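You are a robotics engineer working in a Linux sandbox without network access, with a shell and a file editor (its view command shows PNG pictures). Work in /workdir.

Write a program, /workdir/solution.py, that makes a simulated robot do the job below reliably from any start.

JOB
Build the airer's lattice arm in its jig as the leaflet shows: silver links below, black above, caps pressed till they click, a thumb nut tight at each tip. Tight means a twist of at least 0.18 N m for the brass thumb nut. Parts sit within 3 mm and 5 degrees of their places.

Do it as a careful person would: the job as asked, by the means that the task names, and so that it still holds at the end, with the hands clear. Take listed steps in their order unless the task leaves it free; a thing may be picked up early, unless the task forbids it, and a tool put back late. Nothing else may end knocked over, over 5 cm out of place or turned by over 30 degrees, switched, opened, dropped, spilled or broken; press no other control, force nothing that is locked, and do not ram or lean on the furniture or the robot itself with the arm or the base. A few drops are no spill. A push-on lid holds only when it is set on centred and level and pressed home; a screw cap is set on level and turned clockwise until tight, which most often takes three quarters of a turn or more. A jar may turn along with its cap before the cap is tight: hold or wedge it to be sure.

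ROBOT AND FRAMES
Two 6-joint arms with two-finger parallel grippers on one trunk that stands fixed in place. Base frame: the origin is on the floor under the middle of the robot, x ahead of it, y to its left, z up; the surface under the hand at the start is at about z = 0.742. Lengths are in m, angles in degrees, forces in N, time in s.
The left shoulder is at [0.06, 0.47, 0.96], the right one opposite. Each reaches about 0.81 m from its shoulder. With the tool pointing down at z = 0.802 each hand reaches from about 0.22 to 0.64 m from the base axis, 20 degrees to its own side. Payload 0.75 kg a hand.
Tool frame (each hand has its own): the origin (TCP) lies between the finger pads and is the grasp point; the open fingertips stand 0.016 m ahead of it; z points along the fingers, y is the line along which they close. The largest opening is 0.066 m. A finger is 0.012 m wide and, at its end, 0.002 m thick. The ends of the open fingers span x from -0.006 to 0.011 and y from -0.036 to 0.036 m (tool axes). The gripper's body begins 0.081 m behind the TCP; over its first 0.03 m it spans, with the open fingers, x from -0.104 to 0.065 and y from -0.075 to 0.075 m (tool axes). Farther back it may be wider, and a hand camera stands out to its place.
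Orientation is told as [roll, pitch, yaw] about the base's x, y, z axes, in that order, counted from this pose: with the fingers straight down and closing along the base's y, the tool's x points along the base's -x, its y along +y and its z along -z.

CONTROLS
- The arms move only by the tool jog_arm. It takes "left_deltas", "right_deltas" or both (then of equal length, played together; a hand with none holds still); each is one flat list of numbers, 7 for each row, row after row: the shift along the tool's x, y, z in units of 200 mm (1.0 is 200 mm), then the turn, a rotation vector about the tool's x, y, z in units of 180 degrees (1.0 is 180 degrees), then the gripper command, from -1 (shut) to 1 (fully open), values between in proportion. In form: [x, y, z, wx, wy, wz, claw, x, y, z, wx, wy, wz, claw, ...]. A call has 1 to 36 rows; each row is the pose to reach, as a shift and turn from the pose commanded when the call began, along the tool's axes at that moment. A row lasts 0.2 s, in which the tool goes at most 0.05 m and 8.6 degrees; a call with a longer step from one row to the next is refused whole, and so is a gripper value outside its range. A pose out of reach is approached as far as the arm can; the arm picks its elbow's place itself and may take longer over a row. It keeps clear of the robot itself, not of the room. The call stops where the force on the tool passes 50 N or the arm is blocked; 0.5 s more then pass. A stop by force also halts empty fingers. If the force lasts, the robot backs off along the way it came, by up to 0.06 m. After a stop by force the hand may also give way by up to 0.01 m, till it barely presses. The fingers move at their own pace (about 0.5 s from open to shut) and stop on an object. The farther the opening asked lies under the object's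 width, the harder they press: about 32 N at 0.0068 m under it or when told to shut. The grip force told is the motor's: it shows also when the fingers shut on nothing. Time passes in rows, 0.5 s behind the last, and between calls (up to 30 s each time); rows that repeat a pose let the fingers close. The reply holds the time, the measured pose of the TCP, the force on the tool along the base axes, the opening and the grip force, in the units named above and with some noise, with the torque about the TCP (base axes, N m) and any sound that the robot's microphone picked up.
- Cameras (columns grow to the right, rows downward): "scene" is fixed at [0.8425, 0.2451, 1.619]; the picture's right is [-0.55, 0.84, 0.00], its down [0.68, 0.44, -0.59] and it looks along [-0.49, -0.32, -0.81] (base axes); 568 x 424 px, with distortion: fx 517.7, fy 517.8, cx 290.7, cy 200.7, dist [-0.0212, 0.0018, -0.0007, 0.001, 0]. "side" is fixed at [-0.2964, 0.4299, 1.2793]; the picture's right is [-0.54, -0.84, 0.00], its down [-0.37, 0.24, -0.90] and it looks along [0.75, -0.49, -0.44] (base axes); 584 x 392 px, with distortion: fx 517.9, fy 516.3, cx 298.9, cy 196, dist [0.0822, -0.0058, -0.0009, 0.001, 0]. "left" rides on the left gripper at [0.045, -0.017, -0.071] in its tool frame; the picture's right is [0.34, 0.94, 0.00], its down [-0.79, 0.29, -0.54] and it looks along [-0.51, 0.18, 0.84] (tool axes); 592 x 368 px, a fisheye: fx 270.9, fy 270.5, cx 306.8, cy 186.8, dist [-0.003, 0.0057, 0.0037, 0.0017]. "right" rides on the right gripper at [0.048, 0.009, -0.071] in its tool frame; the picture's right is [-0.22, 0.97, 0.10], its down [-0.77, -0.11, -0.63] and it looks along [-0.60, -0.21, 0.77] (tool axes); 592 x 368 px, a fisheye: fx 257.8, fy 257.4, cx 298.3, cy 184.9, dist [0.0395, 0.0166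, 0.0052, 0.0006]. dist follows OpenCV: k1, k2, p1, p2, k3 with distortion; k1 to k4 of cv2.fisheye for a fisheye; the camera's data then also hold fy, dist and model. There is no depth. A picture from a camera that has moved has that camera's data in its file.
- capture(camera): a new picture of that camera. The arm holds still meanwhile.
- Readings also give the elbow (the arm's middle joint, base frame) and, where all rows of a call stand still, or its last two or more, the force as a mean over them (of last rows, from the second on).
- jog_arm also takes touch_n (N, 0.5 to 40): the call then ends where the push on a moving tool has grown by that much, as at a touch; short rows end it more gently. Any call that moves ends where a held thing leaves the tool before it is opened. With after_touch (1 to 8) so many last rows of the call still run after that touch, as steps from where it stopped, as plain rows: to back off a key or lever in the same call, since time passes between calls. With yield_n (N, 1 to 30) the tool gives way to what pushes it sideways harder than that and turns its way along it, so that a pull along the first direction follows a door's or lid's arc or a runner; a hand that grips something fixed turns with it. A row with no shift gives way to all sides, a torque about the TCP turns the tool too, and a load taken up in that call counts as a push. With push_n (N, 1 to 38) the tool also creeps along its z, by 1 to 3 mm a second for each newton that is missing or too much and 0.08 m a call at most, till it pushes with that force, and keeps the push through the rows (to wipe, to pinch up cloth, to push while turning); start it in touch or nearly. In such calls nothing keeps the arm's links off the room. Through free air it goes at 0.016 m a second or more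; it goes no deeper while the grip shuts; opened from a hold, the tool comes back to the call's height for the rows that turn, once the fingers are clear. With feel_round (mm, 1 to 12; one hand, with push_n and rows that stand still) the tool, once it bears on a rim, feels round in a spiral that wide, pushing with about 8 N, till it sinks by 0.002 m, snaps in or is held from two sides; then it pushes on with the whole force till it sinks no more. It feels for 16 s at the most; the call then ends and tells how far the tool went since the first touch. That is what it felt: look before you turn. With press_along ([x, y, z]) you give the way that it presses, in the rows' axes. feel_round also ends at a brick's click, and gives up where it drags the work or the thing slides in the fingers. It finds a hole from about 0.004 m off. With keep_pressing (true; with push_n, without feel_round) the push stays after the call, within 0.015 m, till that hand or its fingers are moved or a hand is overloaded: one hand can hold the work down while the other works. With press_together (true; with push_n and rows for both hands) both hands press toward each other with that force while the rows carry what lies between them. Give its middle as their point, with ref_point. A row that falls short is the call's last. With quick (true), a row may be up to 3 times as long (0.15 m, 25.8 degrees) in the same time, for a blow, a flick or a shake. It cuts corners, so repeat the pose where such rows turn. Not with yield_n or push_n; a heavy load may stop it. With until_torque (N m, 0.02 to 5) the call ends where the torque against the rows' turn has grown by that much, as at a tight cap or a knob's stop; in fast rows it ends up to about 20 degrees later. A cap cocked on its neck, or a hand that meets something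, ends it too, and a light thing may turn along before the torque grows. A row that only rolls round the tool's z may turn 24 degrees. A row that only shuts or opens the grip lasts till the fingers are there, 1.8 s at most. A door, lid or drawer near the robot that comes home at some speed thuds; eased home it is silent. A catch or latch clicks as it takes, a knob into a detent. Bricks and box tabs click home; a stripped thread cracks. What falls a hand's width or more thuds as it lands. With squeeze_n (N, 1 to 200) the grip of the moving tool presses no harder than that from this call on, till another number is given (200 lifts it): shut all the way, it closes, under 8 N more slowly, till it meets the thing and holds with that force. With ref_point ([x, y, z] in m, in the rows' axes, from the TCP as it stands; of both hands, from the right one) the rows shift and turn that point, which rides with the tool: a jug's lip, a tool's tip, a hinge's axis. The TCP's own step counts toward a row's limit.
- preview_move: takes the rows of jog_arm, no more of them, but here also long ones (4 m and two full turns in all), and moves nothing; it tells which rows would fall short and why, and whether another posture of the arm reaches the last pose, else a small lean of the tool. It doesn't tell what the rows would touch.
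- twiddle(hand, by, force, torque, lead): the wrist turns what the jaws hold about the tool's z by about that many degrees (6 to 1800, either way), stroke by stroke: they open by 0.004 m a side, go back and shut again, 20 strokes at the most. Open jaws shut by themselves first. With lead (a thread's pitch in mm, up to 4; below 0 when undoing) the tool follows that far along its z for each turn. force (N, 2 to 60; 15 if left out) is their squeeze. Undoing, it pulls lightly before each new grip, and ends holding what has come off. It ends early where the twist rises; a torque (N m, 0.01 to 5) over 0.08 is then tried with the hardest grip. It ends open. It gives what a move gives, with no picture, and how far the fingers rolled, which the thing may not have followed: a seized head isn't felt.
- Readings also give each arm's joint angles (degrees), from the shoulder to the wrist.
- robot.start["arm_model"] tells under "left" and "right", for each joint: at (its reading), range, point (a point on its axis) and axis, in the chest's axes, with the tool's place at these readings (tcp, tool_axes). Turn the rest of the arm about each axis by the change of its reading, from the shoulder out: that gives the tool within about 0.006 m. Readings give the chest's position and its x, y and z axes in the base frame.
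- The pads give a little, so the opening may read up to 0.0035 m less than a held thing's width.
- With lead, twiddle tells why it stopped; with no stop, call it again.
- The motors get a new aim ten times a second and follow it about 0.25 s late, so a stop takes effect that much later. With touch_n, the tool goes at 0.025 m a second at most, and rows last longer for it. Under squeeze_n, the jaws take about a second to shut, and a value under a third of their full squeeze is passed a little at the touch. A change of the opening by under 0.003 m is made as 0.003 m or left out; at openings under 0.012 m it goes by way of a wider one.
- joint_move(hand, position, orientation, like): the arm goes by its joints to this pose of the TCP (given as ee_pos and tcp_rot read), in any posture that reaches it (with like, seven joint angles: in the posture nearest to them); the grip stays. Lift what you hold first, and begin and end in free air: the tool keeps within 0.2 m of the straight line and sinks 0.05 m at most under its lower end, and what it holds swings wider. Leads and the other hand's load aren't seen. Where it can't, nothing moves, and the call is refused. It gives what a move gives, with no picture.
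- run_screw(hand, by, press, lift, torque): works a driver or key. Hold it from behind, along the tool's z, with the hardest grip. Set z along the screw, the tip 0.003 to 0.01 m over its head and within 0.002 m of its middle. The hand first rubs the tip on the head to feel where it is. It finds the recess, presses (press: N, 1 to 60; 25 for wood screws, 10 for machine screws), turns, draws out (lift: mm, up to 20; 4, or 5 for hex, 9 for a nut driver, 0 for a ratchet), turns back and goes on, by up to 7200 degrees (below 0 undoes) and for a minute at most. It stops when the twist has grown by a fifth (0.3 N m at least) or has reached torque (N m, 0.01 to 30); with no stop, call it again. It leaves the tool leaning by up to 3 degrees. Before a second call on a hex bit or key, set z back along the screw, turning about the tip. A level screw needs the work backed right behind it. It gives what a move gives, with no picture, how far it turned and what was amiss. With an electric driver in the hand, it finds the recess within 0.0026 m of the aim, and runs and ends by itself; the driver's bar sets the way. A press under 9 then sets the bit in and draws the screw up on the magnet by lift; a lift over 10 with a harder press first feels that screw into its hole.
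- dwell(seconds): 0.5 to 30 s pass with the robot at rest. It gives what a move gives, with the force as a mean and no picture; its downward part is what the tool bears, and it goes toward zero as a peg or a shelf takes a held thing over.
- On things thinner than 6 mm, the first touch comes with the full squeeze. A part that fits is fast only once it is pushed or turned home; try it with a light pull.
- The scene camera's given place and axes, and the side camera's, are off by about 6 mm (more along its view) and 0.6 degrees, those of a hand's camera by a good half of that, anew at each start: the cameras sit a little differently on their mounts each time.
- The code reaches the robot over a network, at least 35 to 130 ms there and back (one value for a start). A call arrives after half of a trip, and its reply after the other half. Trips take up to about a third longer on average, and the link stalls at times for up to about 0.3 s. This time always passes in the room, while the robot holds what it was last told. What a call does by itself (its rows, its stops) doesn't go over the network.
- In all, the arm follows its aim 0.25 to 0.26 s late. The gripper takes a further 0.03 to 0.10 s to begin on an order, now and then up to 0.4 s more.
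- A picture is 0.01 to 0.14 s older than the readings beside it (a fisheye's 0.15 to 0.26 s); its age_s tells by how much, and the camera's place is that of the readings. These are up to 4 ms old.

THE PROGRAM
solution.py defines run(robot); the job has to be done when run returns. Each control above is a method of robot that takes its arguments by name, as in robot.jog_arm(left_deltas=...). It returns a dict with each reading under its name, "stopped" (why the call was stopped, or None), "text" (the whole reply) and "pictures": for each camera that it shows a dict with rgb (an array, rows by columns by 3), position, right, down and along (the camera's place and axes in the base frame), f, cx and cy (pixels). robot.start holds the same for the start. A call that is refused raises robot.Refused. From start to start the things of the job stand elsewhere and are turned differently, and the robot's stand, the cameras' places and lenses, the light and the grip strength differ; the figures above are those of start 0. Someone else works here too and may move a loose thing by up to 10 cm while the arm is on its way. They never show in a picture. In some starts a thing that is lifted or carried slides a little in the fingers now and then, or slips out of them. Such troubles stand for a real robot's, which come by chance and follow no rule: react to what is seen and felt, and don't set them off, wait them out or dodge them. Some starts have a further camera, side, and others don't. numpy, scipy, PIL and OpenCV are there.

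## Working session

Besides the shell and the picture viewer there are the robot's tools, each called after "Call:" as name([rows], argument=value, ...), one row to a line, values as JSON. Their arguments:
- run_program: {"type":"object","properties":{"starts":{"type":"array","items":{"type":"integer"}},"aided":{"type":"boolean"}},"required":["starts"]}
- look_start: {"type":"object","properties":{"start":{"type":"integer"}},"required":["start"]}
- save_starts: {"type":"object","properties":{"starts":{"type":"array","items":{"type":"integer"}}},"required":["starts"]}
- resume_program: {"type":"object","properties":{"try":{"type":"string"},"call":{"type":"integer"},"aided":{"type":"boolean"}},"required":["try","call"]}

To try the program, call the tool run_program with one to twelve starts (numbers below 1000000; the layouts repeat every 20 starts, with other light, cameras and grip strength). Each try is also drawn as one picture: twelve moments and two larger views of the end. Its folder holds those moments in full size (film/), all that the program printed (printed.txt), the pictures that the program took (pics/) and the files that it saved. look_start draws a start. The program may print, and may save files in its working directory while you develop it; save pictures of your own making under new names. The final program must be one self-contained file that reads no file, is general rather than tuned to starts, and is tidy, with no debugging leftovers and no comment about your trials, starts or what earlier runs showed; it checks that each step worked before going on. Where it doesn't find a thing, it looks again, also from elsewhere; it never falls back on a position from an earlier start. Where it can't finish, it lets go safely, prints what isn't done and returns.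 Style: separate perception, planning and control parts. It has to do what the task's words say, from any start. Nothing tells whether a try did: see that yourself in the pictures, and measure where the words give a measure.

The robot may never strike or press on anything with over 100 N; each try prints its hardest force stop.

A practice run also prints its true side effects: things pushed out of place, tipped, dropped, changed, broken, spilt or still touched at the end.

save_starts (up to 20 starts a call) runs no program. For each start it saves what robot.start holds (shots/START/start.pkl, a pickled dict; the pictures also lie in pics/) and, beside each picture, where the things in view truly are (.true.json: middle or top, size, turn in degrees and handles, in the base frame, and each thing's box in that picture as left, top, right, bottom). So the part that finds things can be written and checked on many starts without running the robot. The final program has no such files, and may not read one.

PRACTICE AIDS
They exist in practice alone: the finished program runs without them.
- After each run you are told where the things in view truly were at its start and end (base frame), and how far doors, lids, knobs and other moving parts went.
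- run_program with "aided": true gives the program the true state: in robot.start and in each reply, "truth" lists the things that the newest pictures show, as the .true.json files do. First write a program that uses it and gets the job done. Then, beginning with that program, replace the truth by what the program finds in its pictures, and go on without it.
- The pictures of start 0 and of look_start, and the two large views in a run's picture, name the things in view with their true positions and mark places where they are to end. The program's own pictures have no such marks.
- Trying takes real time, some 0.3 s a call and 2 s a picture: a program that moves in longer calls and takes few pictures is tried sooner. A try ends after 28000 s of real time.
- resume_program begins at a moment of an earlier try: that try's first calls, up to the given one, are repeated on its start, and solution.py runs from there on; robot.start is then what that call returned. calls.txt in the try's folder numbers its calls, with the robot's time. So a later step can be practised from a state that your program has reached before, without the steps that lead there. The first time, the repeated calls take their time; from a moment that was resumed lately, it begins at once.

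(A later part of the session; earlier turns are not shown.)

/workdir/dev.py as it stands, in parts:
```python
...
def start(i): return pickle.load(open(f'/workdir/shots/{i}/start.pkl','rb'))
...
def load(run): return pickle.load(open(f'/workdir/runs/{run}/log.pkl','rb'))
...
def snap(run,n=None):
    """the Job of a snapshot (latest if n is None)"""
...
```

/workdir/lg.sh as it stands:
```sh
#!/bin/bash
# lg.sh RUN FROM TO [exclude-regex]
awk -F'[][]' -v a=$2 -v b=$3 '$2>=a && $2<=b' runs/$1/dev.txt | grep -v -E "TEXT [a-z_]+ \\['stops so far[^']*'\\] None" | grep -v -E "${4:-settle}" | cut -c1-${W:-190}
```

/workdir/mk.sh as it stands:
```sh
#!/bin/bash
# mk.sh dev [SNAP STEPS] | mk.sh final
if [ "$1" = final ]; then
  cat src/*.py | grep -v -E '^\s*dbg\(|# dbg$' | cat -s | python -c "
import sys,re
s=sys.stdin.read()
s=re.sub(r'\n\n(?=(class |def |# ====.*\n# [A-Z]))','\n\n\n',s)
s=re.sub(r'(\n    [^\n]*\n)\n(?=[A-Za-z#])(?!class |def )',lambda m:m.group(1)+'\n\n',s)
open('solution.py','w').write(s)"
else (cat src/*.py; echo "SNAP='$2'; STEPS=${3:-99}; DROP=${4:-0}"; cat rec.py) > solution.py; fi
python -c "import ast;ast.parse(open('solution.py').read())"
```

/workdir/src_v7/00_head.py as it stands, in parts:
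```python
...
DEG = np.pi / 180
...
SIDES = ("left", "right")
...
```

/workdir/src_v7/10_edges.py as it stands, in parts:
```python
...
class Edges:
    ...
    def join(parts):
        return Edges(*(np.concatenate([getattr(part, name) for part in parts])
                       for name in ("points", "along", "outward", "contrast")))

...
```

View /workdir/v/a.png

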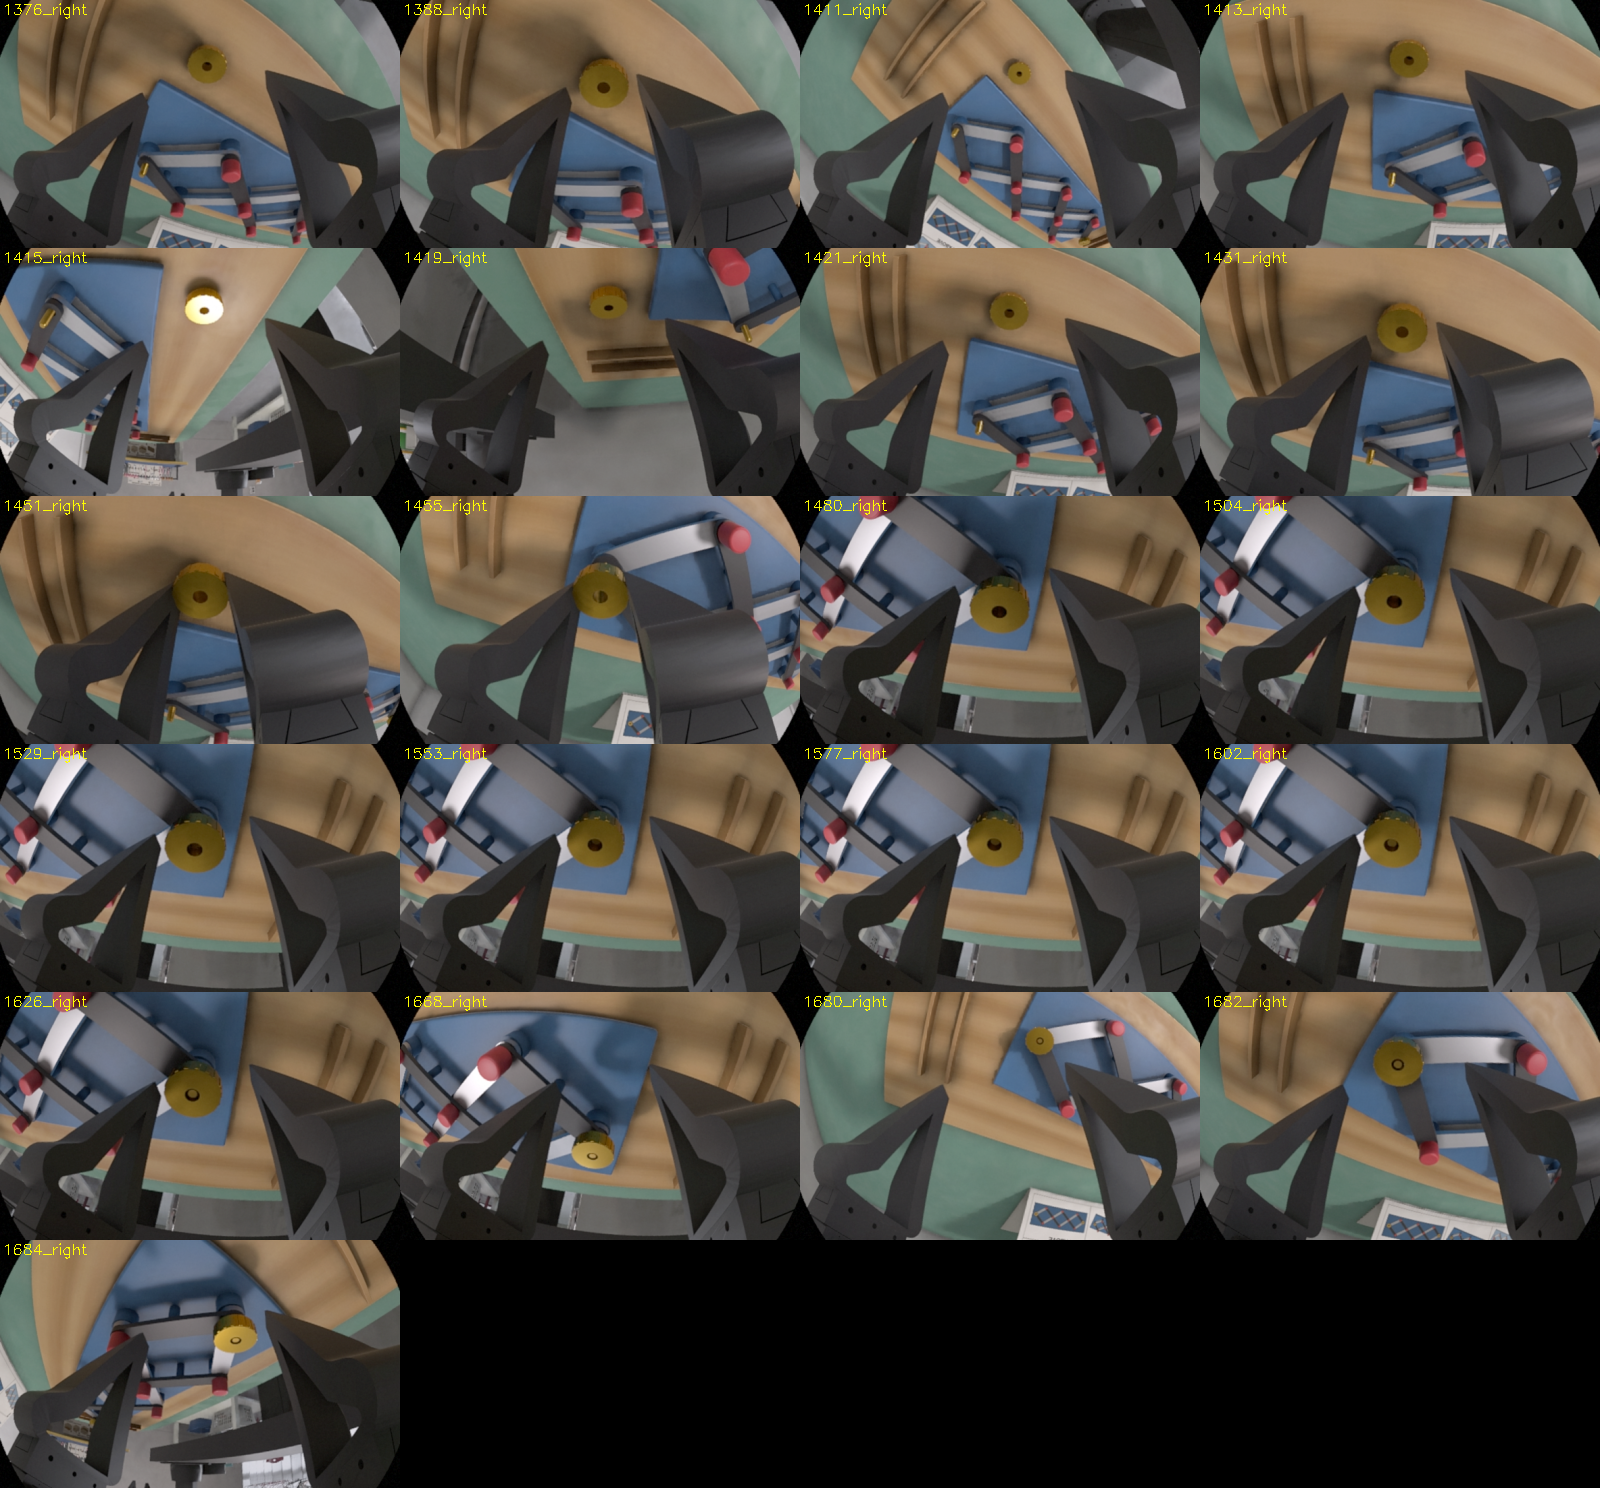

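```bash
cd /workdir && cat runs/035_start55/pics/1668_right.json | head -c 900; echo; python - <<'E'
import glob,json
fs=sorted(glob.glob('runs/035_start55/pics/*_right.json'),key=lambda f:int(f.split('/')[-1].split('_')[0]))
print(' '.join('%s:%.0f'%(f.split('/')[-1].split('_')[0],json.load(open(f))['position'][2]*1e3) for f in fs))
E
./mk.sh dev
```

```text
{"position": [0.5169, -0.2158, 0.8607], "right": [-0.0368, -0.9948, -0.0952], "down": [-0.7358, -0.0375, 0.6761], "along": [-0.6762, 0.0949, -0.7306], "f": 284.0, "cx": 297.2, "cy": 189.1, "fy": 283.5, "dist": [-0.0065, -0.0075, 0.0034, 0.0015], "model": "fisheye", "age_s": 0.195}
000:1142 028:916 031:897 034:901 036:1002 039:1014 042:963 045:890 048:865 124:906 164:876 216:884 225:844 234:838 238:850 269:880 272:897 312:861 316:833 337:826 341:851 367:863 374:884 378:853 399:848 403:876 433:888 435:901 437:880 442:846 456:842 461:833 526:858 530:833 553:977 555:909 559:883 561:865 565:834 585:827 589:854 618:863 620:898 623:832 630:788 637:781 641:860 650:888 652:848 784:855 788:821 808:814 812:851 854:877 872:839 892:830 896:875 927:884 932:843 952:837 956:880 989:882 999:844 1019:835 1023:876 1071:887 1077:850 1100:982 1102:886 1104:861 1111:886 1121:847 1144:984 1146:887 1148:862 1154:886 1159:849 1180:842 1184:882 1376:884 1388:850 1411:982 1413:885 1415:861 1419:846 1421:885 1431:849 1451:843 1455:883 1480:861 1504:861 1529:860 1553:865 1577:865 1602:861 1626:860 1668:861 1680:976 1682:885 1684:860 1687:846 1689:980 1691:887 1693:861 1696:847 1698:886 1710:881 1723:857 1733:980 1735:885 1742:983 1744:886 1746:861 1749:860 1751:887 1757:882 1780:983 1782:886 1784:861 1787:847 1789:886 1794:880 1817:856 1828:982 1830:880 1836:983 1838:888 1841:860 1844:861 1846:887 1849:883 1871:856 1881:980 1883:888 1890:983 1892:887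 1894:861 1897:861 1899:886 1909:882 1931:855 1942:979 1944:881 1950:983 1952:887 1954:861 1960:886 1964:883 1986:856
```

Call:
run_program(starts=[55,54,48,50])

```text
start 55: the program ran to its end; ended at 1876 s after 1240 calls; force stops 0; side effects: none; picture: runs/036_start55/film.png
truly, at the start (base frame, m): long silver link middle [0.49, 0.295, 0.764], turned 83.0 degrees; long silver link middle [0.451, 0.284, 0.764], turned 82.0 degrees; short silver link middle [0.4, 0.296, 0.765], turned 77.0 degrees; short silver link middle [0.334, 0.3, 0.765], turned 72.0 degrees; long black link middle [0.484, -0.307, 0.758], turned -81.0 degrees; long black link middle [0.438, -0.308, 0.758], turned 92.0 degrees; short black link middle [0.39, -0.313, 0.758], turned -75.0 degrees; short black link middle [0.343, -0.313, 0.758], turned -59.0 degrees; red pivot cap middle [0.287, 0.126, 0.738], turned -127.0 degrees; red pivot cap middle [0.292, 0.011, 0.738], turned 139.0 degrees; red pivot cap middle [0.323, -0.062, 0.75], turned 117.0 degrees; red pivot cap middle [0.255, -0.156, 0.739], turned -120.0 degrees; red pivot cap middle [0.341, 0.101, 0.75], turned -136.0 degrees; red pivot cap middle [0.358, -0.001, 0.75], turned -61.0 degrees; brass thumb nut middle [0.333, 0.214, 0.749], turned 70.0 degrees; red pivot cap middle [0.359, -0.06, 0.75], turned 84.0 degrees
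truly, at the end (base frame, m): long silver link middle [0.463, -0.075, 0.772], turned 129.0 degrees; long silver link middle [0.465, 0.05, 0.772], turned 129.0 degrees; short silver link middle [0.436, -0.167, 0.773], turned 129.0 degrees; short silver link middle [0.492, 0.143, 0.773], turned -52.0 degrees; long black link middle [0.465, 0.05, 0.772], turned -130.0 degrees; long black link middle [0.463, -0.074, 0.772], turned 49.0 degrees; short black link middle [0.44, 0.144, 0.772], turned -131.0 degrees; short black link middle [0.488, -0.168, 0.772], turned 48.0 degrees; red pivot cap middle [0.518, 0.111, 0.782], turned 170.0 degrees; red pivot cap middle [0.41, -0.136, 0.782], turned 177.0 degrees; red pivot cap middle [0.463, -0.075, 0.782], turned 103.0 degrees; red pivot cap middle [0.517, -0.013, 0.782], turned 152.0 degrees; red pivot cap middle [0.414, 0.113, 0.782], turned -47.0 degrees; red pivot cap middle [0.465, 0.05, 0.782], turned -45.0 degrees; brass thumb nut middle [0.467, 0.175, 0.781], turned 156.0 degrees; red pivot cap middle [0.412, -0.012, 0.782], turned 86.0 degrees
134 the short silver link does not lie as it was seen
683 the cap does not lie as it was seen
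The lattice arm is built: 8 links seated, 8 caps clicked, 2 thumb nuts tight.

start 54: the program ran to its end; ended at 2003 s after 1517 calls; force stops 0; side effects: none; picture: runs/036_start54/film.png
truly, at the start (base frame, m): long silver link middle [0.517, 0.318, 0.777], turned 92.0 degrees; long silver link middle [0.469, 0.326, 0.777], turned 87.0 degrees; short silver link middle [0.422, 0.329, 0.778], turned 66.0 degrees; short silver link middle [0.376, 0.332, 0.778], turned 87.0 degrees; long black link middle [0.481, -0.298, 0.772], turned -91.0 degrees; long black link middle [0.436, -0.301, 0.772], turned -77.0 degrees; short black link middle [0.388, -0.3, 0.772], turned 78.0 degrees; short black link middle [0.337, -0.29, 0.772], turned -92.0 degrees; red pivot cap middle [0.323, 0.11, 0.763], turned -50.0 degrees; red pivot cap middle [0.308, 0.076, 0.751], turned 53.0 degrees; red pivot cap middle [0.291, 0.027, 0.751], turned 46.0 degrees; red pivot cap middle [0.291, -0.077, 0.751], turned 68.0 degrees; red pivot cap middle [0.388, 0.139, 0.763], turned 2.0 degrees; red pivot cap middle [0.384, 0.043, 0.763], turned -132.0 degrees; brass thumb nut middle [0.352, 0.167, 0.762], turned 22.0 degrees; red pivot cap middle [0.366, -0.019, 0.763], turned -111.0 degrees
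truly, at the end (base frame, m): long silver link middle [0.473, -0.043, 0.782], turned 126.0 degrees; long silver link middle [0.479, 0.068, 0.782], turned 126.0 degrees; short silver link middle [0.507, 0.149, 0.784], turned -54.0 degrees; short silver link middle [0.445, -0.124, 0.784], turned 126.0 degrees; long black link middle [0.479, 0.068, 0.783], turned -133.0 degrees; long black link middle [0.473, -0.042, 0.783], turned -133.0 degrees; short black link middle [0.461, 0.152, 0.783], turned -134.0 degrees; short black link middle [0.49, -0.127, 0.783], turned -134.0 degrees; red pivot cap middle [0.436, 0.126, 0.791], turned 34.0 degrees; red pivot cap middle [0.479, 0.068, 0.791], turned 16.0 degrees; red pivot cap middle [0.43, 0.015, 0.791], turned 33.0 degrees; red pivot cap middle [0.516, -0.101, 0.791], turned 78.0 degrees; red pivot cap middle [0.528, 0.12, 0.791], turned 23.0 degrees; red pivot cap middle [0.522, 0.01, 0.791], turned -151.0 degrees; brass thumb nut middle [0.486, 0.179, 0.79], turned 155.0 degrees; red pivot cap middle [0.473, -0.043, 0.791], turned -116.0 degrees
The lattice arm is built: 8 links seated, 8 caps clicked, 2 thumb nuts tight.

start 48: the program ran to its end; ended at 1689 s after 1240 calls; force stops 0; side effects: none; picture: runs/036_start48/film.png
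truly, at the start (base frame, m): long silver link middle [0.471, 0.304, 0.772], turned 103.0 degrees; long silver link middle [0.42, 0.285, 0.772], turned 100.0 degrees; short silver link middle [0.371, 0.279, 0.773], turned 90.0 degrees; short silver link middle [0.339, 0.282, 0.773], turned -89.0 degrees; long black link middle [0.549, -0.29, 0.767], turned -86.0 degrees; long black link middle [0.499, -0.3, 0.767], turned 90.0 degrees; short black link middle [0.448, -0.308, 0.767], turned 72.0 degrees; short black link middle [0.394, -0.315, 0.767], turned -107.0 degrees; red pivot cap middle [0.295, 0.044, 0.747], turned -154.0 degrees; red pivot cap middle [0.307, 0.008, 0.747], turned -4.0 degrees; red pivot cap middle [0.381, -0.072, 0.758], turned 160.0 degrees; red pivot cap middle [0.31, -0.067, 0.747], turned -173.0 degrees; red pivot cap middle [0.382, 0.08, 0.758], turned -177.0 degrees; red pivot cap middle [0.367, -0.013, 0.758], turned 110.0 degrees; brass thumb nut middle [0.313, 0.115, 0.758], turned 48.0 degrees; red pivot cap middle [0.363, -0.049, 0.758], turned 124.0 degrees
truly, at the end (base frame, m): long silver link middle [0.497, -0.058, 0.778], turned 137.0 degrees; long silver link middle [0.483, 0.054, 0.778], turned 137.0 degrees; short silver link middle [0.497, 0.138, 0.779], turned -43.0 degrees; short silver link middle [0.483, -0.143, 0.779], turned 136.0 degrees; long black link middle [0.483, 0.053, 0.779], turned -123.0 degrees; long black link middle [0.497, -0.057, 0.779], turned 57.0 degrees; short black link middle [0.45, 0.134, 0.778], turned 56.0 degrees; short black link middle [0.53, -0.138, 0.778], turned -123.0 degrees; red pivot cap middle [0.43, 0.103, 0.787], turned 82.0 degrees; red pivot cap middle [0.483,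 0.054, 0.787], turned -48.0 degrees; red pivot cap middle [0.549, -0.108, 0.787], turned 159.0 degrees; red pivot cap middle [0.497, -0.058, 0.787], turned -150.0 degrees; red pivot cap middle [0.523, 0.113, 0.787], turned 151.0 degrees; red pivot cap middle [0.536, 0.004, 0.787], turned 112.0 degrees; brass thumb nut middle [0.47, 0.163, 0.786], turned -101.0 degrees; red pivot cap middle [0.444, -0.008, 0.787], turned 120.0 degrees
The lattice arm is built: 8 links seated, 8 caps clicked, 2 thumb nuts tight.

start 50: the program ran to its end; ended at 1603 s after 1161 calls; force stops 0; side effects: none; picture: runs/036_start50/film.png
truly, at the start (base frame, m): long silver link middle [0.463, 0.318, 0.78], turned -90.0 degrees; long silver link middle [0.428, 0.33, 0.78], turned 92.0 degrees; short silver link middle [0.394, 0.334, 0.782], turned 96.0 degrees; short silver link middle [0.35, 0.326, 0.782], turned -77.0 degrees; long black link middle [0.499, -0.288, 0.776], turned -82.0 degrees; long black link middle [0.449, -0.286, 0.776], turned -83.0 degrees; short black link middle [0.394, -0.29, 0.776], turned 107.0 degrees; short black link middle [0.346, -0.289, 0.776], turned 87.0 degrees; red pivot cap middle [0.312, 0.102, 0.766], turned 16.0 degrees; red pivot cap middle [0.307, 0.059, 0.766], turned 115.0 degrees; red pivot cap middle [0.302, 0.022, 0.766], turned 53.0 degrees; red pivot cap middle [0.312, -0.155, 0.766], turned 70.0 degrees; red pivot cap middle [0.344, 0.112, 0.766], turned 173.0 degrees; red pivot cap middle [0.341, 0.067, 0.766], turned 160.0 degrees; brass thumb nut middle [0.326, 0.205, 0.766], turned 119.0 degrees; red pivot cap middle [0.346, -0.063, 0.766], turned 120.0 degrees
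truly, at the end (base frame, m): long silver link middle [0.461, 0.077, 0.785], turned 131.0 degrees; long silver link middle [0.465, -0.033, 0.785], turned 131.0 degrees; short silver link middle [0.483, 0.16, 0.787], turned -49.0 degrees; short silver link middle [0.444, -0.116, 0.787], turned 131.0 degrees; long black link middle [0.462, 0.077, 0.786], turned -129.0 degrees; long black link middle [0.465, -0.033, 0.786], turned -128.0 degrees; short black link middle [0.49, -0.116, 0.786], turned 51.0 degrees; short black link middle [0.436, 0.16, 0.786], turned -129.0 degrees; red pivot cap middle [0.414, 0.131, 0.794], turned 123.0 degrees; red pivot cap middle [0.509, 0.023, 0.794], turned 128.0 degrees; red pivot cap middle [0.417, 0.021, 0.794], turned 49.0 degrees; red pivot cap middle [0.42, -0.089, 0.794], turned 52.0 degrees; red pivot cap middle [0.506, 0.133, 0.794], turned 128.0 degrees; red pivot cap middle [0.461, 0.077, 0.794], turned 174.0 degrees; brass thumb nut middle [0.459, 0.187, 0.793], turned 58.0 degrees; red pivot cap middle [0.465, -0.033, 0.794], turned 103.0 degrees
The lattice arm is built: 8 links seated, 8 caps clicked, 2 thumb nuts tight.
```

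```bash
cd /workdir && python - <<'E'
import glob,json
for run in ('035_start55','036_start55','035_start54','035_start45'):
    fs=sorted(glob.glob(f'runs/{run}/pics/*.json'),key=lambda f:int(f.split('/')[-1].split('_')[0]))
    fs=[f for f in fs if not f.split('/')[-1].startswith('000')]
    caps=[l.split() for l in open(f'runs/{run}/calls.txt') if 'capture' in l]
    print(run,len(fs),len(caps),[ (int(c[0]),int(f.split('/')[-1].split('_')[0])-int(c[0])) for f,c in list(zip(fs,caps))[::12]])
run='035_start55'
fs=sorted(glob.glob(f'runs/{run}/pics/*.json'),key=lambda f:int(f.split('/')[-1].split('_')[0]))
fs=[f for f in fs if not f.split('/')[-1].startswith('000')]
caps=[l.split() for l in open(f'runs/{run}/calls.txt') if 'capture' in l]
last=0
for f,c in list(zip(fs,caps))[:183]:
    p=json.load(open(f))['position']; print('%s%s+%d(%.0f,%.0f,%.0f)'%(c[0],f.split('_')[-1][0],int(c[0])-last,*[v*1e3 for v in p]),end=' '); last=int(c[0])
E
```

```text
035_start55 226 226 [(5, 1), (29, 10), (69, 21), (144, 30), (235, 37), (329, 42), (434, 46), (512, 49), (604, 52), (702, 54), (899, 57), (1061, 60), (1156, 61), (1324, 64), (1487, 66), (1628, 68), (1711, 69), (1774, 70), (1860, 71)]
036_start55 154 154 [(5, 1), (29, 10), (64, 21), (142, 30), (227, 37), (309, 42), (395, 45), (474, 48), (552, 51), (689, 54), (805, 56), (906, 58), (1089, 62)]
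035_start54 163 163 [(5, 1), (29, 10), (60, 21), (150, 30), (210, 36), (299, 41), (387, 45), (458, 47), (584, 51), (748, 54), (906, 57), (1039, 59), (1126, 61), (1337, 64)]
035_start45 137 137 [(5, 1), (29, 10), (101, 24), (171, 33), (246, 39), (323, 43), (416, 47), (496, 50), (621, 54), (771, 57), (892, 59), (1058, 62)]
5s+5(701,570,1508) 6s+1(194,839,1170) 8l+2(394,84,922) 10l+2(453,173,898) 12l+2(439,97,899) 14l+2(293,48,996) 16l+2(411,256,1011) 18l+2(416,379,962) 21r+3(385,-103,916) 23r+2(440,-203,897) 25r+2(444,-114,901) 27r+2(294,-62,1002) 29r+2(401,-272,1014) 31r+2(398,-404,963) 33r+2(221,-185,890) 35r+2(344,-186,865) 39l+4(261,-51,854) 41l+2(494,427,864) 45l+4(493,413,836) 50l+5(491,413,829) 58l+8(442,330,980) 60l+2(445,299,915) 62l+2(379,324,874) 64l+2(458,416,864) 69l+5(455,402,834) 79l+10(455,403,830) 83l+4(378,10,841) 96l+13(379,10,865) 99r+3(407,-128,906) 102l+3(488,403,885) 105l+3(487,386,855) 114l+9(487,387,849) 118l+4(398,111,860) 132l+14(399,111,888) 135r+3(387,-42,876) 138l+3(326,238,882) 144l+6(274,306,983) 146l+2(399,226,884) 150l+4(400,243,856) 157l+7(402,243,850) 162l+5(315,71,845) 176l+14(284,22,905) 179l+3(403,62,893) 182r+3(303,-64,884) 191r+9(305,-49,844) 199r+8(305,-48,838) 203r+4(412,-110,850) 233r+30(413,-110,880) 235r+2(368,-240,897) 238l+3(328,239,883) 242l+4(333,251,856) 248l+6(334,250,854) 252l+4(450,173,859) 268l+16(452,172,888) 270l+2(415,64,881) 273r+3(484,-441,861) 277r+4(483,-425,833) 297r+20(480,-427,826) 301r+4(373,-29,851) 326r+25(373,-28,863) 329l+3(387,100,905) 332r+3(421,-424,884) 336r+4(422,-408,853) 356r+20(419,-409,848) 360r+4(383,-137,876) 389r+29(384,-137,888) 391r+2(386,-26,901) 393r+2(395,-237,880) 398r+5(400,-252,846) 411r+13(398,-252,842) 416r+5(306,-37,833) 431l+15(286,36,902) 434l+3(403,73,891) 436l+2(313,95,889) 439l+3(312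,79,845) 445l+6(312,79,842) 449l+4(420,102,884) 473l+24(423,101,889) 475l+2(346,207,886) 478r+3(316,-234,858) 482r+4(328,-245,833) 505r+23(281,-326,977) 507r+2(305,-342,909) 510r+3(411,-248,883) 512r+2(321,-230,865) 516r+4(329,-244,834) 536r+20(327,-243,827) 540r+4(424,-215,854) 568r+28(423,-213,863) 570r+2(433,-95,898) 573r+3(330,-213,832) 579r+6(331,-213,788) 586r+7(329,-214,781) 590r+4(321,-51,860) 599r+9(297,-61,888) 601r+2(402,-121,848) 604l+3(271,58,850) 606l+2(232,145,879) 610l+4(231,146,828) 618l+8(232,145,826) 622l+4(504,172,876) 649l+27(303,124,888) 652l+3(302,125,848) 660l+8(302,123,844) 664l+4(393,74,884) 688l+24(237,1,880) 691l+3(236,-0,830) 698l+7(237,-2,826) 702l+4(416,79,881) 729r+27(303,-63,855) 733r+4(304,-63,821) 753r+20(303,-63,814) 757r+4(446,-53,851) 798r+41(281,-71,877) 816r+18(282,-72,839) 836r+20(282,-72,830) 840r+4(365,-52,875) 870r+30(315,-100,884) 875r+5(316,-101,843) 895r+20(315,-101,837) 899r+4(414,-96,880) 931r+32(281,-101,882) 941r+10(280,-103,844) 961r+20(277,-104,835) 965r+4(461,-163,876) 1012r+47(299,-132,887) 1018r+6(302,-135,850) 1041r+23(284,-113,982) 1043r+2(296,-116,886) 1045r+2(396,-179,861) 1048l+3(313,2,852) 1051r+3(312,-148,886) 1061r+10(312,-148,847) 1084r+23(284,-113,984) 1086r+2(296,-117,887) 1088r+2(397,-179,862) 1091l+3(313,2,851) 1094r+3(292,-119,886) 1099r+5(294,-119,849) 1119r+20(292,-120,842) 1123r+4(365,-153,882) 1143l+20(293,238,886) 1147l+4(293,238,850) 1152l+5(292,239,844) 1156l+4(420,187,884) 1166l+10(419,188,883) 1176l+10(420,188,882) 1189l+13(506,143,867) 1200l+11(505,146,868) 1211l+11(504,145,867) 1220l+9(505,145,871) 1233l+13(502,145,866) 1243l+10(502,144,865) 1253l+10(500,144,863) 1286l+33(501,144,864) 1312r+26(306,-220,884) 1324r+12(306,-219,850) 1347r+23(308,-238,982) 1349r+2(306,-196,885) 1351r+2(379,-288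,861) 1354r+3(363,-93,846) 1356r+2(303,-204,885) 1366r+10(304,-202,849) 1386r+20(302,-203,843) 1390r+4(412,-206,883) 1415r+25(522,-210,861) 1439r+24(516,-210,861) 1463r+24(516,-210,860) 1487r+24(516,-214,865) 1511r+24(517,-215,865) 1535r+24(517,-217,861) 1559r+24(517,-216,860) 1601r+42(517,-216,861) 1612r+11(399,-216,976) 1614r+2(371,-208,885) 1616r+2(486,-268,860) 1619r+3(370,-86,846) 1621r+2(351,-238,980) 1623r+2(382,-202,887) 1625r+2(475,-277,861) 1628r+3(411,-90,847) 1630r+2(367,-219,886) 1642r+12(369,-219,881) 
```

```bash
cd /workdir && for r in 036_start55 036_start54 036_start48 036_start50; do echo $r $(grep -c settle runs/$r/dev.txt) $(grep -c ' sink' runs/$r/dev.txt); grep TEXT runs/$r/dev.txt | sed 's/^[^ ]* //' | cut -c1-150 | sort | uniq -c | sort -rn | head -5; done; W=150 ./lg.sh 036_start54 1180 1260 'look|SNAP'
```

```text
036_start55 410 195
      8 TEXT jog_arm ['heard: snap'] None
036_start54 566 256
      8 TEXT jog_arm ['heard: snap'] None
036_start48 437 219
      8 TEXT jog_arm ['heard: snap'] None
036_start50 369 212
   1020 TEXT jog_arm ['head pan, tilt: [1.7, 47.7]'] None
      8 TEXT jog_arm ['head pan, tilt: [1.7, 47.7]', 'heard: snap'] None
      2 TEXT joint_move ['head pan, tilt: [1.7, 47.7]'] None
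[1181]   wind 80 0.0 0.21 [-4.6  2.1  1.8] 22.4
[1182]   wind 160 -0.01 0.28 [ 2.7 -1.   2.6] 22.4
[1183]   wind 240 0.06 0.51 [ 9.4 -5.9 -2.4] 22.3
[1184]   wind 320 0.07 0.38 [ 7.6 -5.1 -3.9] 22.3
[1187] NUT (1.1 166.4 27.3 y0.0 t0.0) (0.7 166.1 20.9 y-30.0 t0.0) 49 0.94
[1187]   settle [2.28 0.79 0.07] [-0.13 -0.35 -0.  ]
[1188]   settle [-0.03  0.33 -0.81] [-0.26  0.3  -0.18]
[1189]   settle [-1.04  0.05 -0.92] [-0.33  0.57 -0.58]
[1190]   settle [-0.7   0.38 -0.92] [-0.27  0.54  0.81]
[1191]   settle [-0.67  0.49 -0.94] [-0.26  0.48  1.34]
[1192]   settle [-0.59 -0.15 -0.21] [-0.24  0.35  1.22]
[1193]   settle [ 0.68 -0.07  0.22] [-0.24  0.05  1.2 ]
[1194]   settle [-0.23  0.1   0.18] [-0.14  0.23  0.19]
[1196]   wind 80 0.0 0.39 [-9.9  5.8  2.7] 22.6
[1197]   wind 160 0.01 -0.13 [-3.   1.5  0.6] 22.6
[1198]   wind 240 0.06 0.52 [ 8.4 -5.4 -2.9] 22.6
[1199]   wind 320 0.01 0.47 [ 4.8 -3.7 -3.4] 22.6
[1202] NUT (0.7 166.7 27.0 y0.0 t0.1) (0.7 166.1 20.9 y-30.0 t0.0) 50 0.96
[1202]   settle [2.04 0.84 0.17] [-0.36  0.36  0.  ]
[1203]   settle [-1.13 -0.03 -0.12] [-0.08  0.86 -0.28]
[1204]   settle [-0.96  0.2  -0.13] [ 0.1   0.75 -0.26]
[1205]   settle [ 1.34 -1.15 -0.02] [-0.24  0.15  0.33]
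[1206]   settle [ 1.22 -1.39 -0.01] [-0.35  0.2   0.92]
[1207]   settle [-0.59 -0.33 -0.01] [0.   0.66 0.74]
[1208]   settle [-0.92 -0.12 -0.03] [0.06 0.74 0.73]
[1209]   settle [-0.62  0.71  0.04] [0.25 0.66 0.53]
[1210]   settle [-0.26  0.42  0.07] [ 0.37  0.44 -0.21]
[1212]   wind 80 -0.01 0.31 [-9.6  5.9  0.5] 22.6
[1213]   wind 160 0.05 0.07 [-6.5  4.4  0.7] 22.6
[1214]   wind 240 0.02 0.55 [ 5.4 -3.1 -3.5] 22.6
[1215]   wind 320 0.02 0.03 [ 6.4 -4.5 -3.9] 22.6
[1218] NUT (1.1 166.7 26.1 y-0.0 t0.1) (0.7 166.1 20.9 y-30.0 t0.0) 52 0.98
[1218]   settle [2.26 0.26 0.04] [-0.31  0.61 -0.  ]
[1219]   settle [ 0.46  0.06 -0.4 ] [ 0.28  0.68 -0.23]
[1221]   wind 80 0.03 0.08 [-8.3  5.3  0.4] 22.4
[1222]   wind 160 0.05 0.3 [-8.7  6.3  0.2] 22.4
[1223]   wind 240 0.07 0.36 [10.4 -6.7 -3.8] 22.4
[1224]   wind 320 0.01 0.4 [10.2 -6.4 -3.5] 22.4
[1227] NUT (0.8 166.3 25.0 y0.0 t0.1) (0.7 166.1 20.9 y-30.0 t0.0) 49 0.92
[1227]   settle [3.4  0.03 0.43] [-0.57  0.66  0.  ]
[1228]   settle [-0.58  0.12  0.51] [ 0.51  1.18 -0.28]
[1229]   settle [0.14 0.12 0.54] [ 0.63  0.97 -0.31]
[1231]   wind 80 0.01 0.28 [-10.3   5.9   0.6] 22.0
[1232]   wind 160 0.02 0.44 [-9.6  8.3  0.8] 22.0
[1233]   wind 240 0.03 0.51 [ 8.5 -5.9 -3.8] 22.0
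[1234]   wind 320 0.02 0.47 [10.3 -5.9 -3.3] 21.1
[1237] NUT (0.7 166.1 24.7 y0.0 t0.0) (0.7 166.1 20.9 y-30.0 t0.0) 49 0.92
[1237]   settle [1.93 0.21 0.2 ] [-0.37  1.29 -0.01]
[1238]   settle [ 0.98 -0.19 -0.42] [0.47 0.98 0.07]
[1239]   settle [ 0.73 -0.15 -0.4 ] [ 0.52  1.01 -0.79]
[1240]   settle [ 0.71 -0.16 -0.4 ] [ 0.53  1.01 -1.09]
[1241]   settle [ 0.71 -0.16 -0.4 ] [ 0.53  1.01 -1.09]
[1242]   settle [ 0.7  -0.17 -0.4 ] [ 0.53  1.01 -1.29]
[1243]   settle [ 0.7  -0.17 -0.4 ] [ 0.53  1.01 -1.29]
[1244]   settle [ 0.7  -0.17 -0.4 ] [ 0.53  1.01 -1.29]
[1245]   settle [ 0.7  -0.17 -0.4 ] [ 0.53  1.01 -1.29]
[1246]   settle [ 0.7  -0.17 -0.4 ] [ 0.53  1.01 -1.29]
[1247]   settle [-1.32  0.95 -0.25] [ 0.88  1.5  -1.42]
[1248]   settle [-1.03  1.53 -0.35] [ 1.05  1.42 -1.32]
[1249]   settle [-0.16 -0.42 -0.25] [ 0.59  1.18 -1.21]
[1251]   wind 80 0.04 0.34 [-12.8   7.    1. ] 21.1
[1252]   wind 160 0.01 0.32 [-10.9   8.4   1.9] 21.1
[1253]   wind 240 0.02 0.34 [ 9.1 -4.7 -2.5] 21.1
[1254]   wind 320 0.02 0.2 [ 9.5 -7.  -3.3] 21.1
[1257] NUT (0.8 165.9 23.7 y0.0 t0.2) (0.7 166.1 20.9 y-30.0 t0.0) 46 0.87
[1257]   settle [ 2.01  0.91 -0.71] [-0.05  1.62 -0.01]
[1258]   settle [ 0.37 -0.13 -0.09] [-0.27  1.08 -0.7 ]
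[1259]   settle [-0.51 -0.41  0.51] [-0.24  1.03 -1.01]
[1260]   settle [-0.05  0.67  0.5 ] [ 0.09  0.92 -0.41]
```

```bash
cd /workdir && python - <<'E'
import glob,json
for run in ('035_start55','036_start55'):
  fs=sorted(glob.glob(f'runs/{run}/pics/*.json'),key=lambda f:int(f.split('/')[-1].split('_')[0]))
  fs=[f for f in fs if not f.split('/')[-1].startswith('000')]
  caps=[l.split() for l in open(f'runs/{run}/calls.txt') if 'capture' in l]
  last=0
  for f,c in list(zip(fs,caps))[:66]:
    p=json.load(open(f))['position']; print('%s%s+%d(%.1f,%.1f,%.1f)'%(c[0],f.split('_')[-1][0],int(c[0])-last,*[v*1e3 for v in p]),end=' '); last=int(c[0])
  print('\n')
E
paste <(head -100 runs/035_start55/calls.txt) <(head -100 runs/036_start55/calls.txt) | sed -n '1,8p;46,60p;94,100p'
```

```text
5s+5(701.1,570.0,1508.0) 6s+1(193.5,839.2,1170.5) 8l+2(393.5,83.6,922.2) 10l+2(453.2,172.6,898.1) 12l+2(439.3,96.7,899.0) 14l+2(293.3,48.4,996.5) 16l+2(410.7,255.6,1011.4) 18l+2(416.5,378.7,961.9) 21r+3(385.3,-102.9,916.5) 23r+2(440.4,-203.1,896.6) 25r+2(443.8,-114.5,900.8) 27r+2(293.7,-62.4,1001.7) 29r+2(401.3,-272.2,1014.3) 31r+2(398.2,-404.4,963.1) 33r+2(220.7,-185.0,889.8) 35r+2(343.8,-185.8,865.0) 39l+4(261.2,-51.1,853.6) 41l+2(493.5,426.9,864.4) 45l+4(492.7,412.9,836.4) 50l+5(491.1,413.4,828.9) 58l+8(441.6,329.8,980.0) 60l+2(445.4,299.2,914.7) 62l+2(378.6,324.5,873.6) 64l+2(457.8,416.0,863.6) 69l+5(455.2,401.8,834.3) 79l+10(455.4,402.6,829.9) 83l+4(377.9,10.2,841.1) 96l+13(378.8,10.0,865.2) 99r+3(407.1,-127.7,905.5) 102l+3(487.8,403.1,885.1) 105l+3(486.8,386.2,854.8) 114l+9(487.3,387.0,849.3) 118l+4(398.0,111.0,860.3) 132l+14(398.6,110.6,887.9) 135r+3(386.6,-42.4,876.0) 138l+3(326.2,238.2,882.4) 144l+6(273.6,306.5,982.8) 146l+2(398.6,226.0,883.6) 150l+4(400.5,242.9,855.8) 157l+7(401.9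,242.7,850.3) 162l+5(315.2,71.3,845.4) 176l+14(284.3,22.2,904.8) 179l+3(402.6,62.4,893.0) 182r+3(303.1,-64.3,883.9) 191r+9(304.9,-48.9,843.6) 199r+8(304.6,-47.8,838.2) 203r+4(411.8,-110.5,850.1) 233r+30(413.2,-110.2,880.3) 235r+2(367.6,-239.8,897.3) 238l+3(327.5,239.0,883.3) 242l+4(333.4,250.6,856.4) 248l+6(334.0,250.0,853.5) 252l+4(450.0,173.3,858.9) 268l+16(451.5,171.8,887.7) 270l+2(414.9,63.6,881.3) 273r+3(483.7,-440.8,861.4) 277r+4(482.7,-424.7,833.0) 297r+20(480.2,-426.6,826.2) 301r+4(373.2,-28.6,850.8) 326r+25(373.0,-28.2,862.9) 329l+3(387.3,100.2,904.7) 332r+3(420.6,-423.9,884.0) 336r+4(422.2,-408.1,853.1) 356r+20(419.4,-409.4,847.5) 360r+4(383.2,-136.9,875.8) 389r+29(383.9,-136.8,887.6) 

5s+5(701.1,570.0,1508.0) 6s+1(193.5,839.2,1170.5) 8l+2(394.2,83.2,922.4) 10l+2(452.7,172.9,897.7) 12l+2(439.2,96.9,898.9) 14l+2(292.8,48.3,997.5) 16l+2(410.4,255.0,1010.9) 18l+2(415.8,378.2,962.5) 21r+3(385.5,-102.4,916.0) 23r+2(440.7,-203.6,896.6) 25r+2(443.8,-115.0,901.2) 27r+2(293.1,-62.9,998.5) 29r+2(401.4,-271.7,1015.5) 31r+2(398.5,-405.1,963.3) 33r+2(303.7,-339.9,917.8) 36r+3(413.2,-250.8,887.6) 39r+3(259.2,-18.8,892.2) 41r+2(363.0,-79.2,854.2) 44l+3(230.6,98.8,851.3) 47r+3(218.8,-184.7,888.6) 49r+2(331.0,-215.4,865.5) 52l+3(260.2,-51.9,851.6) 54l+2(494.0,425.7,862.8) 57l+3(491.2,413.8,832.6) 64l+7(492.3,413.4,829.0) 68l+4(376.9,8.3,839.9) 85l+17(376.9,9.3,866.7) 88r+3(411.0,-125.3,915.2) 91l+3(450.5,386.9,885.7) 95l+4(451.6,372.9,856.3) 104l+9(450.9,373.3,850.7) 108l+4(398.9,109.7,861.6) 128l+20(400.4,109.5,888.9) 131r+3(389.7,-42.5,880.4) 134l+3(325.5,237.4,883.2) 140l+6(272.5,304.1,982.9) 142l+2(397.2,227.2,885.9) 146l+4(400.7,242.2,853.6) 152l+6(402.2,242.6,850.3) 157l+5(313.7,71.9,842.8) 170l+13(286.3,20.0,906.4) 173l+3(405.2,60.2,892.4) 176r+3(306.3,-62.6,885.9) 179r+3(306.0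,-48.7,848.0) 199r+20(307.5,-47.8,841.4) 203r+4(414.7,-109.3,855.0) 222r+19(415.7,-109.5,884.5) 224r+2(369.2,-238.9,900.7) 227l+3(326.3,238.0,883.7) 231l+4(332.8,250.8,856.8) 237l+6(332.9,250.6,850.7) 241l+4(451.0,172.1,862.7) 267l+26(452.8,170.4,888.1) 269l+2(414.8,62.7,881.6) 272r+3(485.7,-439.3,864.1) 276r+4(483.6,-424.9,834.9) 281r+5(482.4,-425.2,830.5) 285r+4(375.0,-28.0,858.8) 303r+18(377.2,-27.1,866.7) 306l+3(387.1,99.9,903.0) 309r+3(421.6,-423.8,885.6) 313r+4(422.1,-407.6,854.4) 322r+9(420.8,-407.4,850.2) 326r+4(386.1,-137.0,877.7) 356r+30(387.3,-136.5,891.3) 358r+2(368.3,-18.5,885.1) 

1 0.8 s joint_move	1 0.8 s joint_move
2 4.2 s jog_arm	2 4.2 s jog_arm
3 5.0 s joint_move	3 5.0 s joint_move
4 8.8 s jog_arm	4 8.8 s jog_arm
5 9.2 s capture	5 9.2 s capture
6 9.6 s capture	6 9.6 s capture
7 14.8 s jog_arm	7 14.8 s jog_arm
8 15.2 s capture	8 15.1 s capture
46 126.9 s jog_arm	46 137.9 s jog_arm
47 127.8 s jog_arm	47 138.2 s capture
48 129.2 s jog_arm	48 145.4 s jog_arm
49 131.2 s jog_arm	49 145.7 s capture
50 131.5 s capture	50 153.7 s jog_arm
51 133.7 s jog_arm	51 159.3 s jog_arm
52 134.5 s jog_arm	52 159.6 s capture
53 135.9 s jog_arm	53 167.8 s jog_arm
54 137.8 s jog_arm	54 168.1 s capture
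55 139.2 s jog_arm	55 169.8 s jog_arm
56 140.1 s joint_move	56 171.6 s jog_arm
57 146.7 s jog_arm	57 172.0 s capture
58 147.0 s capture	58 174.1 s jog_arm
59 151.2 s jog_arm	59 174.9 s jog_arm
60 151.5 s capture	60 175.7 s jog_arm
94 202.1 s jog_arm	94 230.6 s jog_arm
95 203.9 s jog_arm	95 230.9 s capture
96 204.3 s capture	96 233.1 s jog_arm
97 209.3 s jog_arm	97 233.9 s jog_arm
98 213.8 s jog_arm	98 234.7 s jog_arm
99 214.1 s capture	99 235.5 s jog_arm
100 218.5 s jog_arm	100 236.3 s jog_arm
```

```bash
cd /workdir && W=150 ./lg.sh 036_start55 176 200 'look|SNAP'; W=150 ./lg.sh 036_start55 326 352 'look|SNAP'; cat > t92.py <<'E'
from dev import *
for run in sys.argv[1:]:
    ns=sorted(int(f.split('snap')[1][:-4]) for f in glob.glob(f'/workdir/runs/{run}/snap*.pkl'))
    for n in ns[3::4]+ns[-1:]:
        J=snap(run,n)
        print(run,n,*[f"{s[0]} {np.round(J.rig.hands[s].friction.learnt[:,:3].T.ravel()/DEG,2)}" for s in SIDES])
E
python t92.py 036_start55 036_start54
```

```text
[176] confirm short silver link 116 0.99 [-0.01 -0.25  0.03] [ 0.12 -0.05  0.  ] [ 0.   -0.   -0.04] 0.9
[178]   settle [ 0.37  0.48 -1.37] [0.16 0.08 0.04]
[179] confirm short silver link 113 0.95 [-0.07 -0.28  0.93] [ 0.52 -0.02  0.  ] [ 0.   -0.   -0.14] 0.88
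[180]   settle [ 0.81  0.98 -2.79] [ 0.42 -0.03  0.08]
[181]   settle [-0.06 -1.09 -1.47] [-0.12  0.28  0.09]
[182]   settle [-0.45 -1.61 -0.56] [-0.26  0.39  0.09]
[183]   settle [-0.04 -0.84 -0.57] [-0.05  0.26  0.08]
[184]   settle [-1.29  0.44  0.34] [0.27 0.57 0.04]
[185]   settle [0.39 0.19 1.19] [0.23 0.14 0.12]
[186]   settle [0.27 0.29 1.28] [0.23 0.13 0.08]
[187]   settle [0.25 0.31 1.28] [0.25 0.16 0.07]
[188]   settle [0.36 0.55 1.28] [0.33 0.14 0.06]
[189]   settle [0.47 0.8  1.28] [0.41 0.11 0.05]
[190]   settle [0.47 0.8  1.28] [0.41 0.11 0.05]
[191]   settle [0.47 0.8  1.28] [0.41 0.11 0.05]
[192]   settle [0.76 1.5  1.1 ] [ 0.62 -0.02  0.05]
[193]   settle [-0.72 -0.57 -1.19] [0.11 0.31 0.07]
[194]   settle [-0.92 -0.83 -1.47] [0.04 0.39 0.1 ]
[195]   settle [-0.74 -0.43 -1.37] [0.15 0.35 0.09]
[197] shut 16.0 17.4 [-0.1   0.21  0.77]
[199] track 61 0.86 [-0.19  0.2   0.  ] | slid 59 0.82 [-0.1   0.02 -0.61] [-0.    0.13 -0.14] 
[326] track 85 0.9 [-0.04 -0.06 -0.  ] | slid 84 0.9 [-0.1   0.01  0.18] [ 0.  -0.3 -0.2] 
[326]   settle [-1.22 -1.17 -3.41] [-0.37  0.28 -0.03]
[327]   settle [-0.62 -0.61  1.02] [-0.11  0.07 -0.05]
[328]   settle [1.54 1.23 2.57] [ 0.4  -0.5  -0.04]
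[329]   settle [0.95 1.05 1.99] [ 0.37 -0.4   0.05]
[330]   settle [-0.61 -0.76  0.19] [ 0.1  -0.12 -0.01]
[331]   settle [-0.3   0.6   0.18] [ 0.46 -0.23 -0.05]
[331]   settle [-0.3   0.6  -1.82] [ 0.46 -0.23 -0.05]
[332]   settle [-0.63 -1.17 -1.52] [-0.   -0.11  0.15]
[333]   settle [0.03 0.38 1.56] [ 0.47 -0.37  0.16]
[334]   settle [ 0.39  0.36 -0.53] [ 0.46 -0.35 -0.33]
[335]   settle [-1.19 -0.51 -2.36] [0.14 0.02 0.16]
[336]   settle [-0.63 -0.42  1.49] [ 0.3  -0.21  0.16]
[337]   settle [0.63 0.87 2.22] [ 0.58 -0.59  0.2 ]
[338]   settle [-0.02  0.37  0.58] [ 0.5  -0.53  0.16]
[339]   sink [ -0.05  -0.92 -17.15] [ 0.29 -0.39 -0.35] [-1.5 -1.6  2.3]
[340]   sink [  0.34  -0.53 -14.53] [ 0.41 -0.56 -0.33] [-4.7 -5.4  0.7]
[341]   sink [  0.31  -0.74 -13.09] [ 0.34 -0.62 -0.11] [-1.  -1.8  2.1]
[342]   sink [ -0.05   0.34 -10.39] [ 0.67 -0.55 -0.23] [-4.7 -4.2  1.3]
[343]   sink [ 0.49  0.94 -7.23] [ 0.88 -0.76 -0.13] [-5.5 -5.6  0.9]
[344]   sink [-0.06  0.7  -4.9 ] [ 0.85 -0.67 -0.05] [-4.  -3.6  1.9]
[345]   sink [ 0.17  0.53 -1.63] [ 0.92 -0.86 -0.02] [-7.  -6.7  1.6]
[346]   sink [-0.23 -0.12 -0.19] [ 0.76 -0.78 -0.05] [-5.  -4.1  2.7]
[347]   sink [-0.81 -0.42  0.22] [ 0.66 -0.68 -0.05] [-2.  -2.2  3.1]
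[348]   sink [-0.72 -0.52  1.13] [ 0.66 -0.68 -0.05] [-4.7 -4.3  5.1]
[349]   sink [-0.72 -0.52  1.13] [ 0.66 -0.68 -0.05] [-6.4 -6.2  4.6]
[350]   sink [-0.72 -0.52  1.22] [ 0.66 -0.69 -0.05] [-5.4 -5.1  6.8]
[351]   sink [-1.6  -1.04  1.02] [ 0.58 -0.6  -0.04] [-8.6 -8.8  8.3]
[351] left -1.0 entry 16.0
036_start55 224 l [-0.05 -0.03  0.01 -0.03 -0.14  0.07  0.27 -0.06  0.23] r [-0.01  0.02 -0.03  0.01 -0.02  0.02  0.06 -0.01  0.06]
036_start55 433 l [-0.01 -0.   -0.03 -0.03 -0.15  0.04 -0.02 -0.08  0.21] r [-0.01  0.02 -0.02 -0.01 -0.09  0.02  0.27 -0.02  0.27]
036_start55 632 l [-0.   -0.03  0.   -0.13 -0.09 -0.07  0.2  -0.06  0.29] r [ 0.04  0.03  0.02  0.06 -0.1   0.03  0.06 -0.01  0.18]
036_start55 844 l [ 0.15  0.04 -0.    0.05 -0.13  0.03  0.09 -0.09  0.3 ] r [ 0.01  0.03  0.01 -0.3  -0.05 -0.13  0.3   0.03  0.3 ]
036_start55 1073 l [-0.   -0.02  0.01 -0.08 -0.07 -0.05  0.07 -0.04  0.2 ] r [ 0.08  0.02  0.05  0.13 -0.01 -0.02  0.13  0.1   0.2 ]
036_start54 295 l [-0.01 -0.01 -0.01  0.09  0.02  0.01  0.03 -0.03 -0.05] r [-0.01  0.   -0.02 -0.01 -0.08  0.09  0.05 -0.    0.03]
036_start54 505 l [ 0.02  0.03 -0.01 -0.04  0.04 -0.01 -0.01 -0.   -0.14] r [-0.01 -0.02 -0.03  0.17 -0.05  0.15 -0.04 -0.09 -0.  ]
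036_start54 739 l [-0.01 -0.02 -0.03 -0.01  0.17 -0.09  0.12 -0.15  0.06] r [ 0.01 -0.03 -0.02  0.13 -0.01  0.13 -0.07 -0.14 -0.05]
036_start54 1040 l [-0.17 -0.1  -0.05  0.09  0.17 -0.01  0.2  -0.1   0.11] r [-0.02 -0.01 -0.02 -0.14 -0.06 -0.1   0.22 -0.03  0.25]
036_start54 1314 l [-0.06 -0.09 -0.12 -0.03  0.07 -0.05  0.06  0.02 -0.01] r [-0.1   0.   -0.04 -0.01 -0.08 -0.07  0.16 -0.03  0.27]
```

```bash
cd /workdir && sed -n 30,40p runs/035_start55/calls.txt && cat > solution.py <<'E'
def run(robot):
    print("\n".join(l for l in robot.start["text"].splitlines() if not l.startswith(("left_","chest"))))
E
```

```text
30 77.8 s jog_arm
31 78.1 s capture
32 88.5 s jog_arm
33 88.9 s capture
34 96.8 s jog_arm
35 97.2 s capture
36 105.0 s jog_arm
37 106.0 s jog_arm
38 111.7 s jog_arm
39 112.0 s capture
40 119.4 s jog_arm
```

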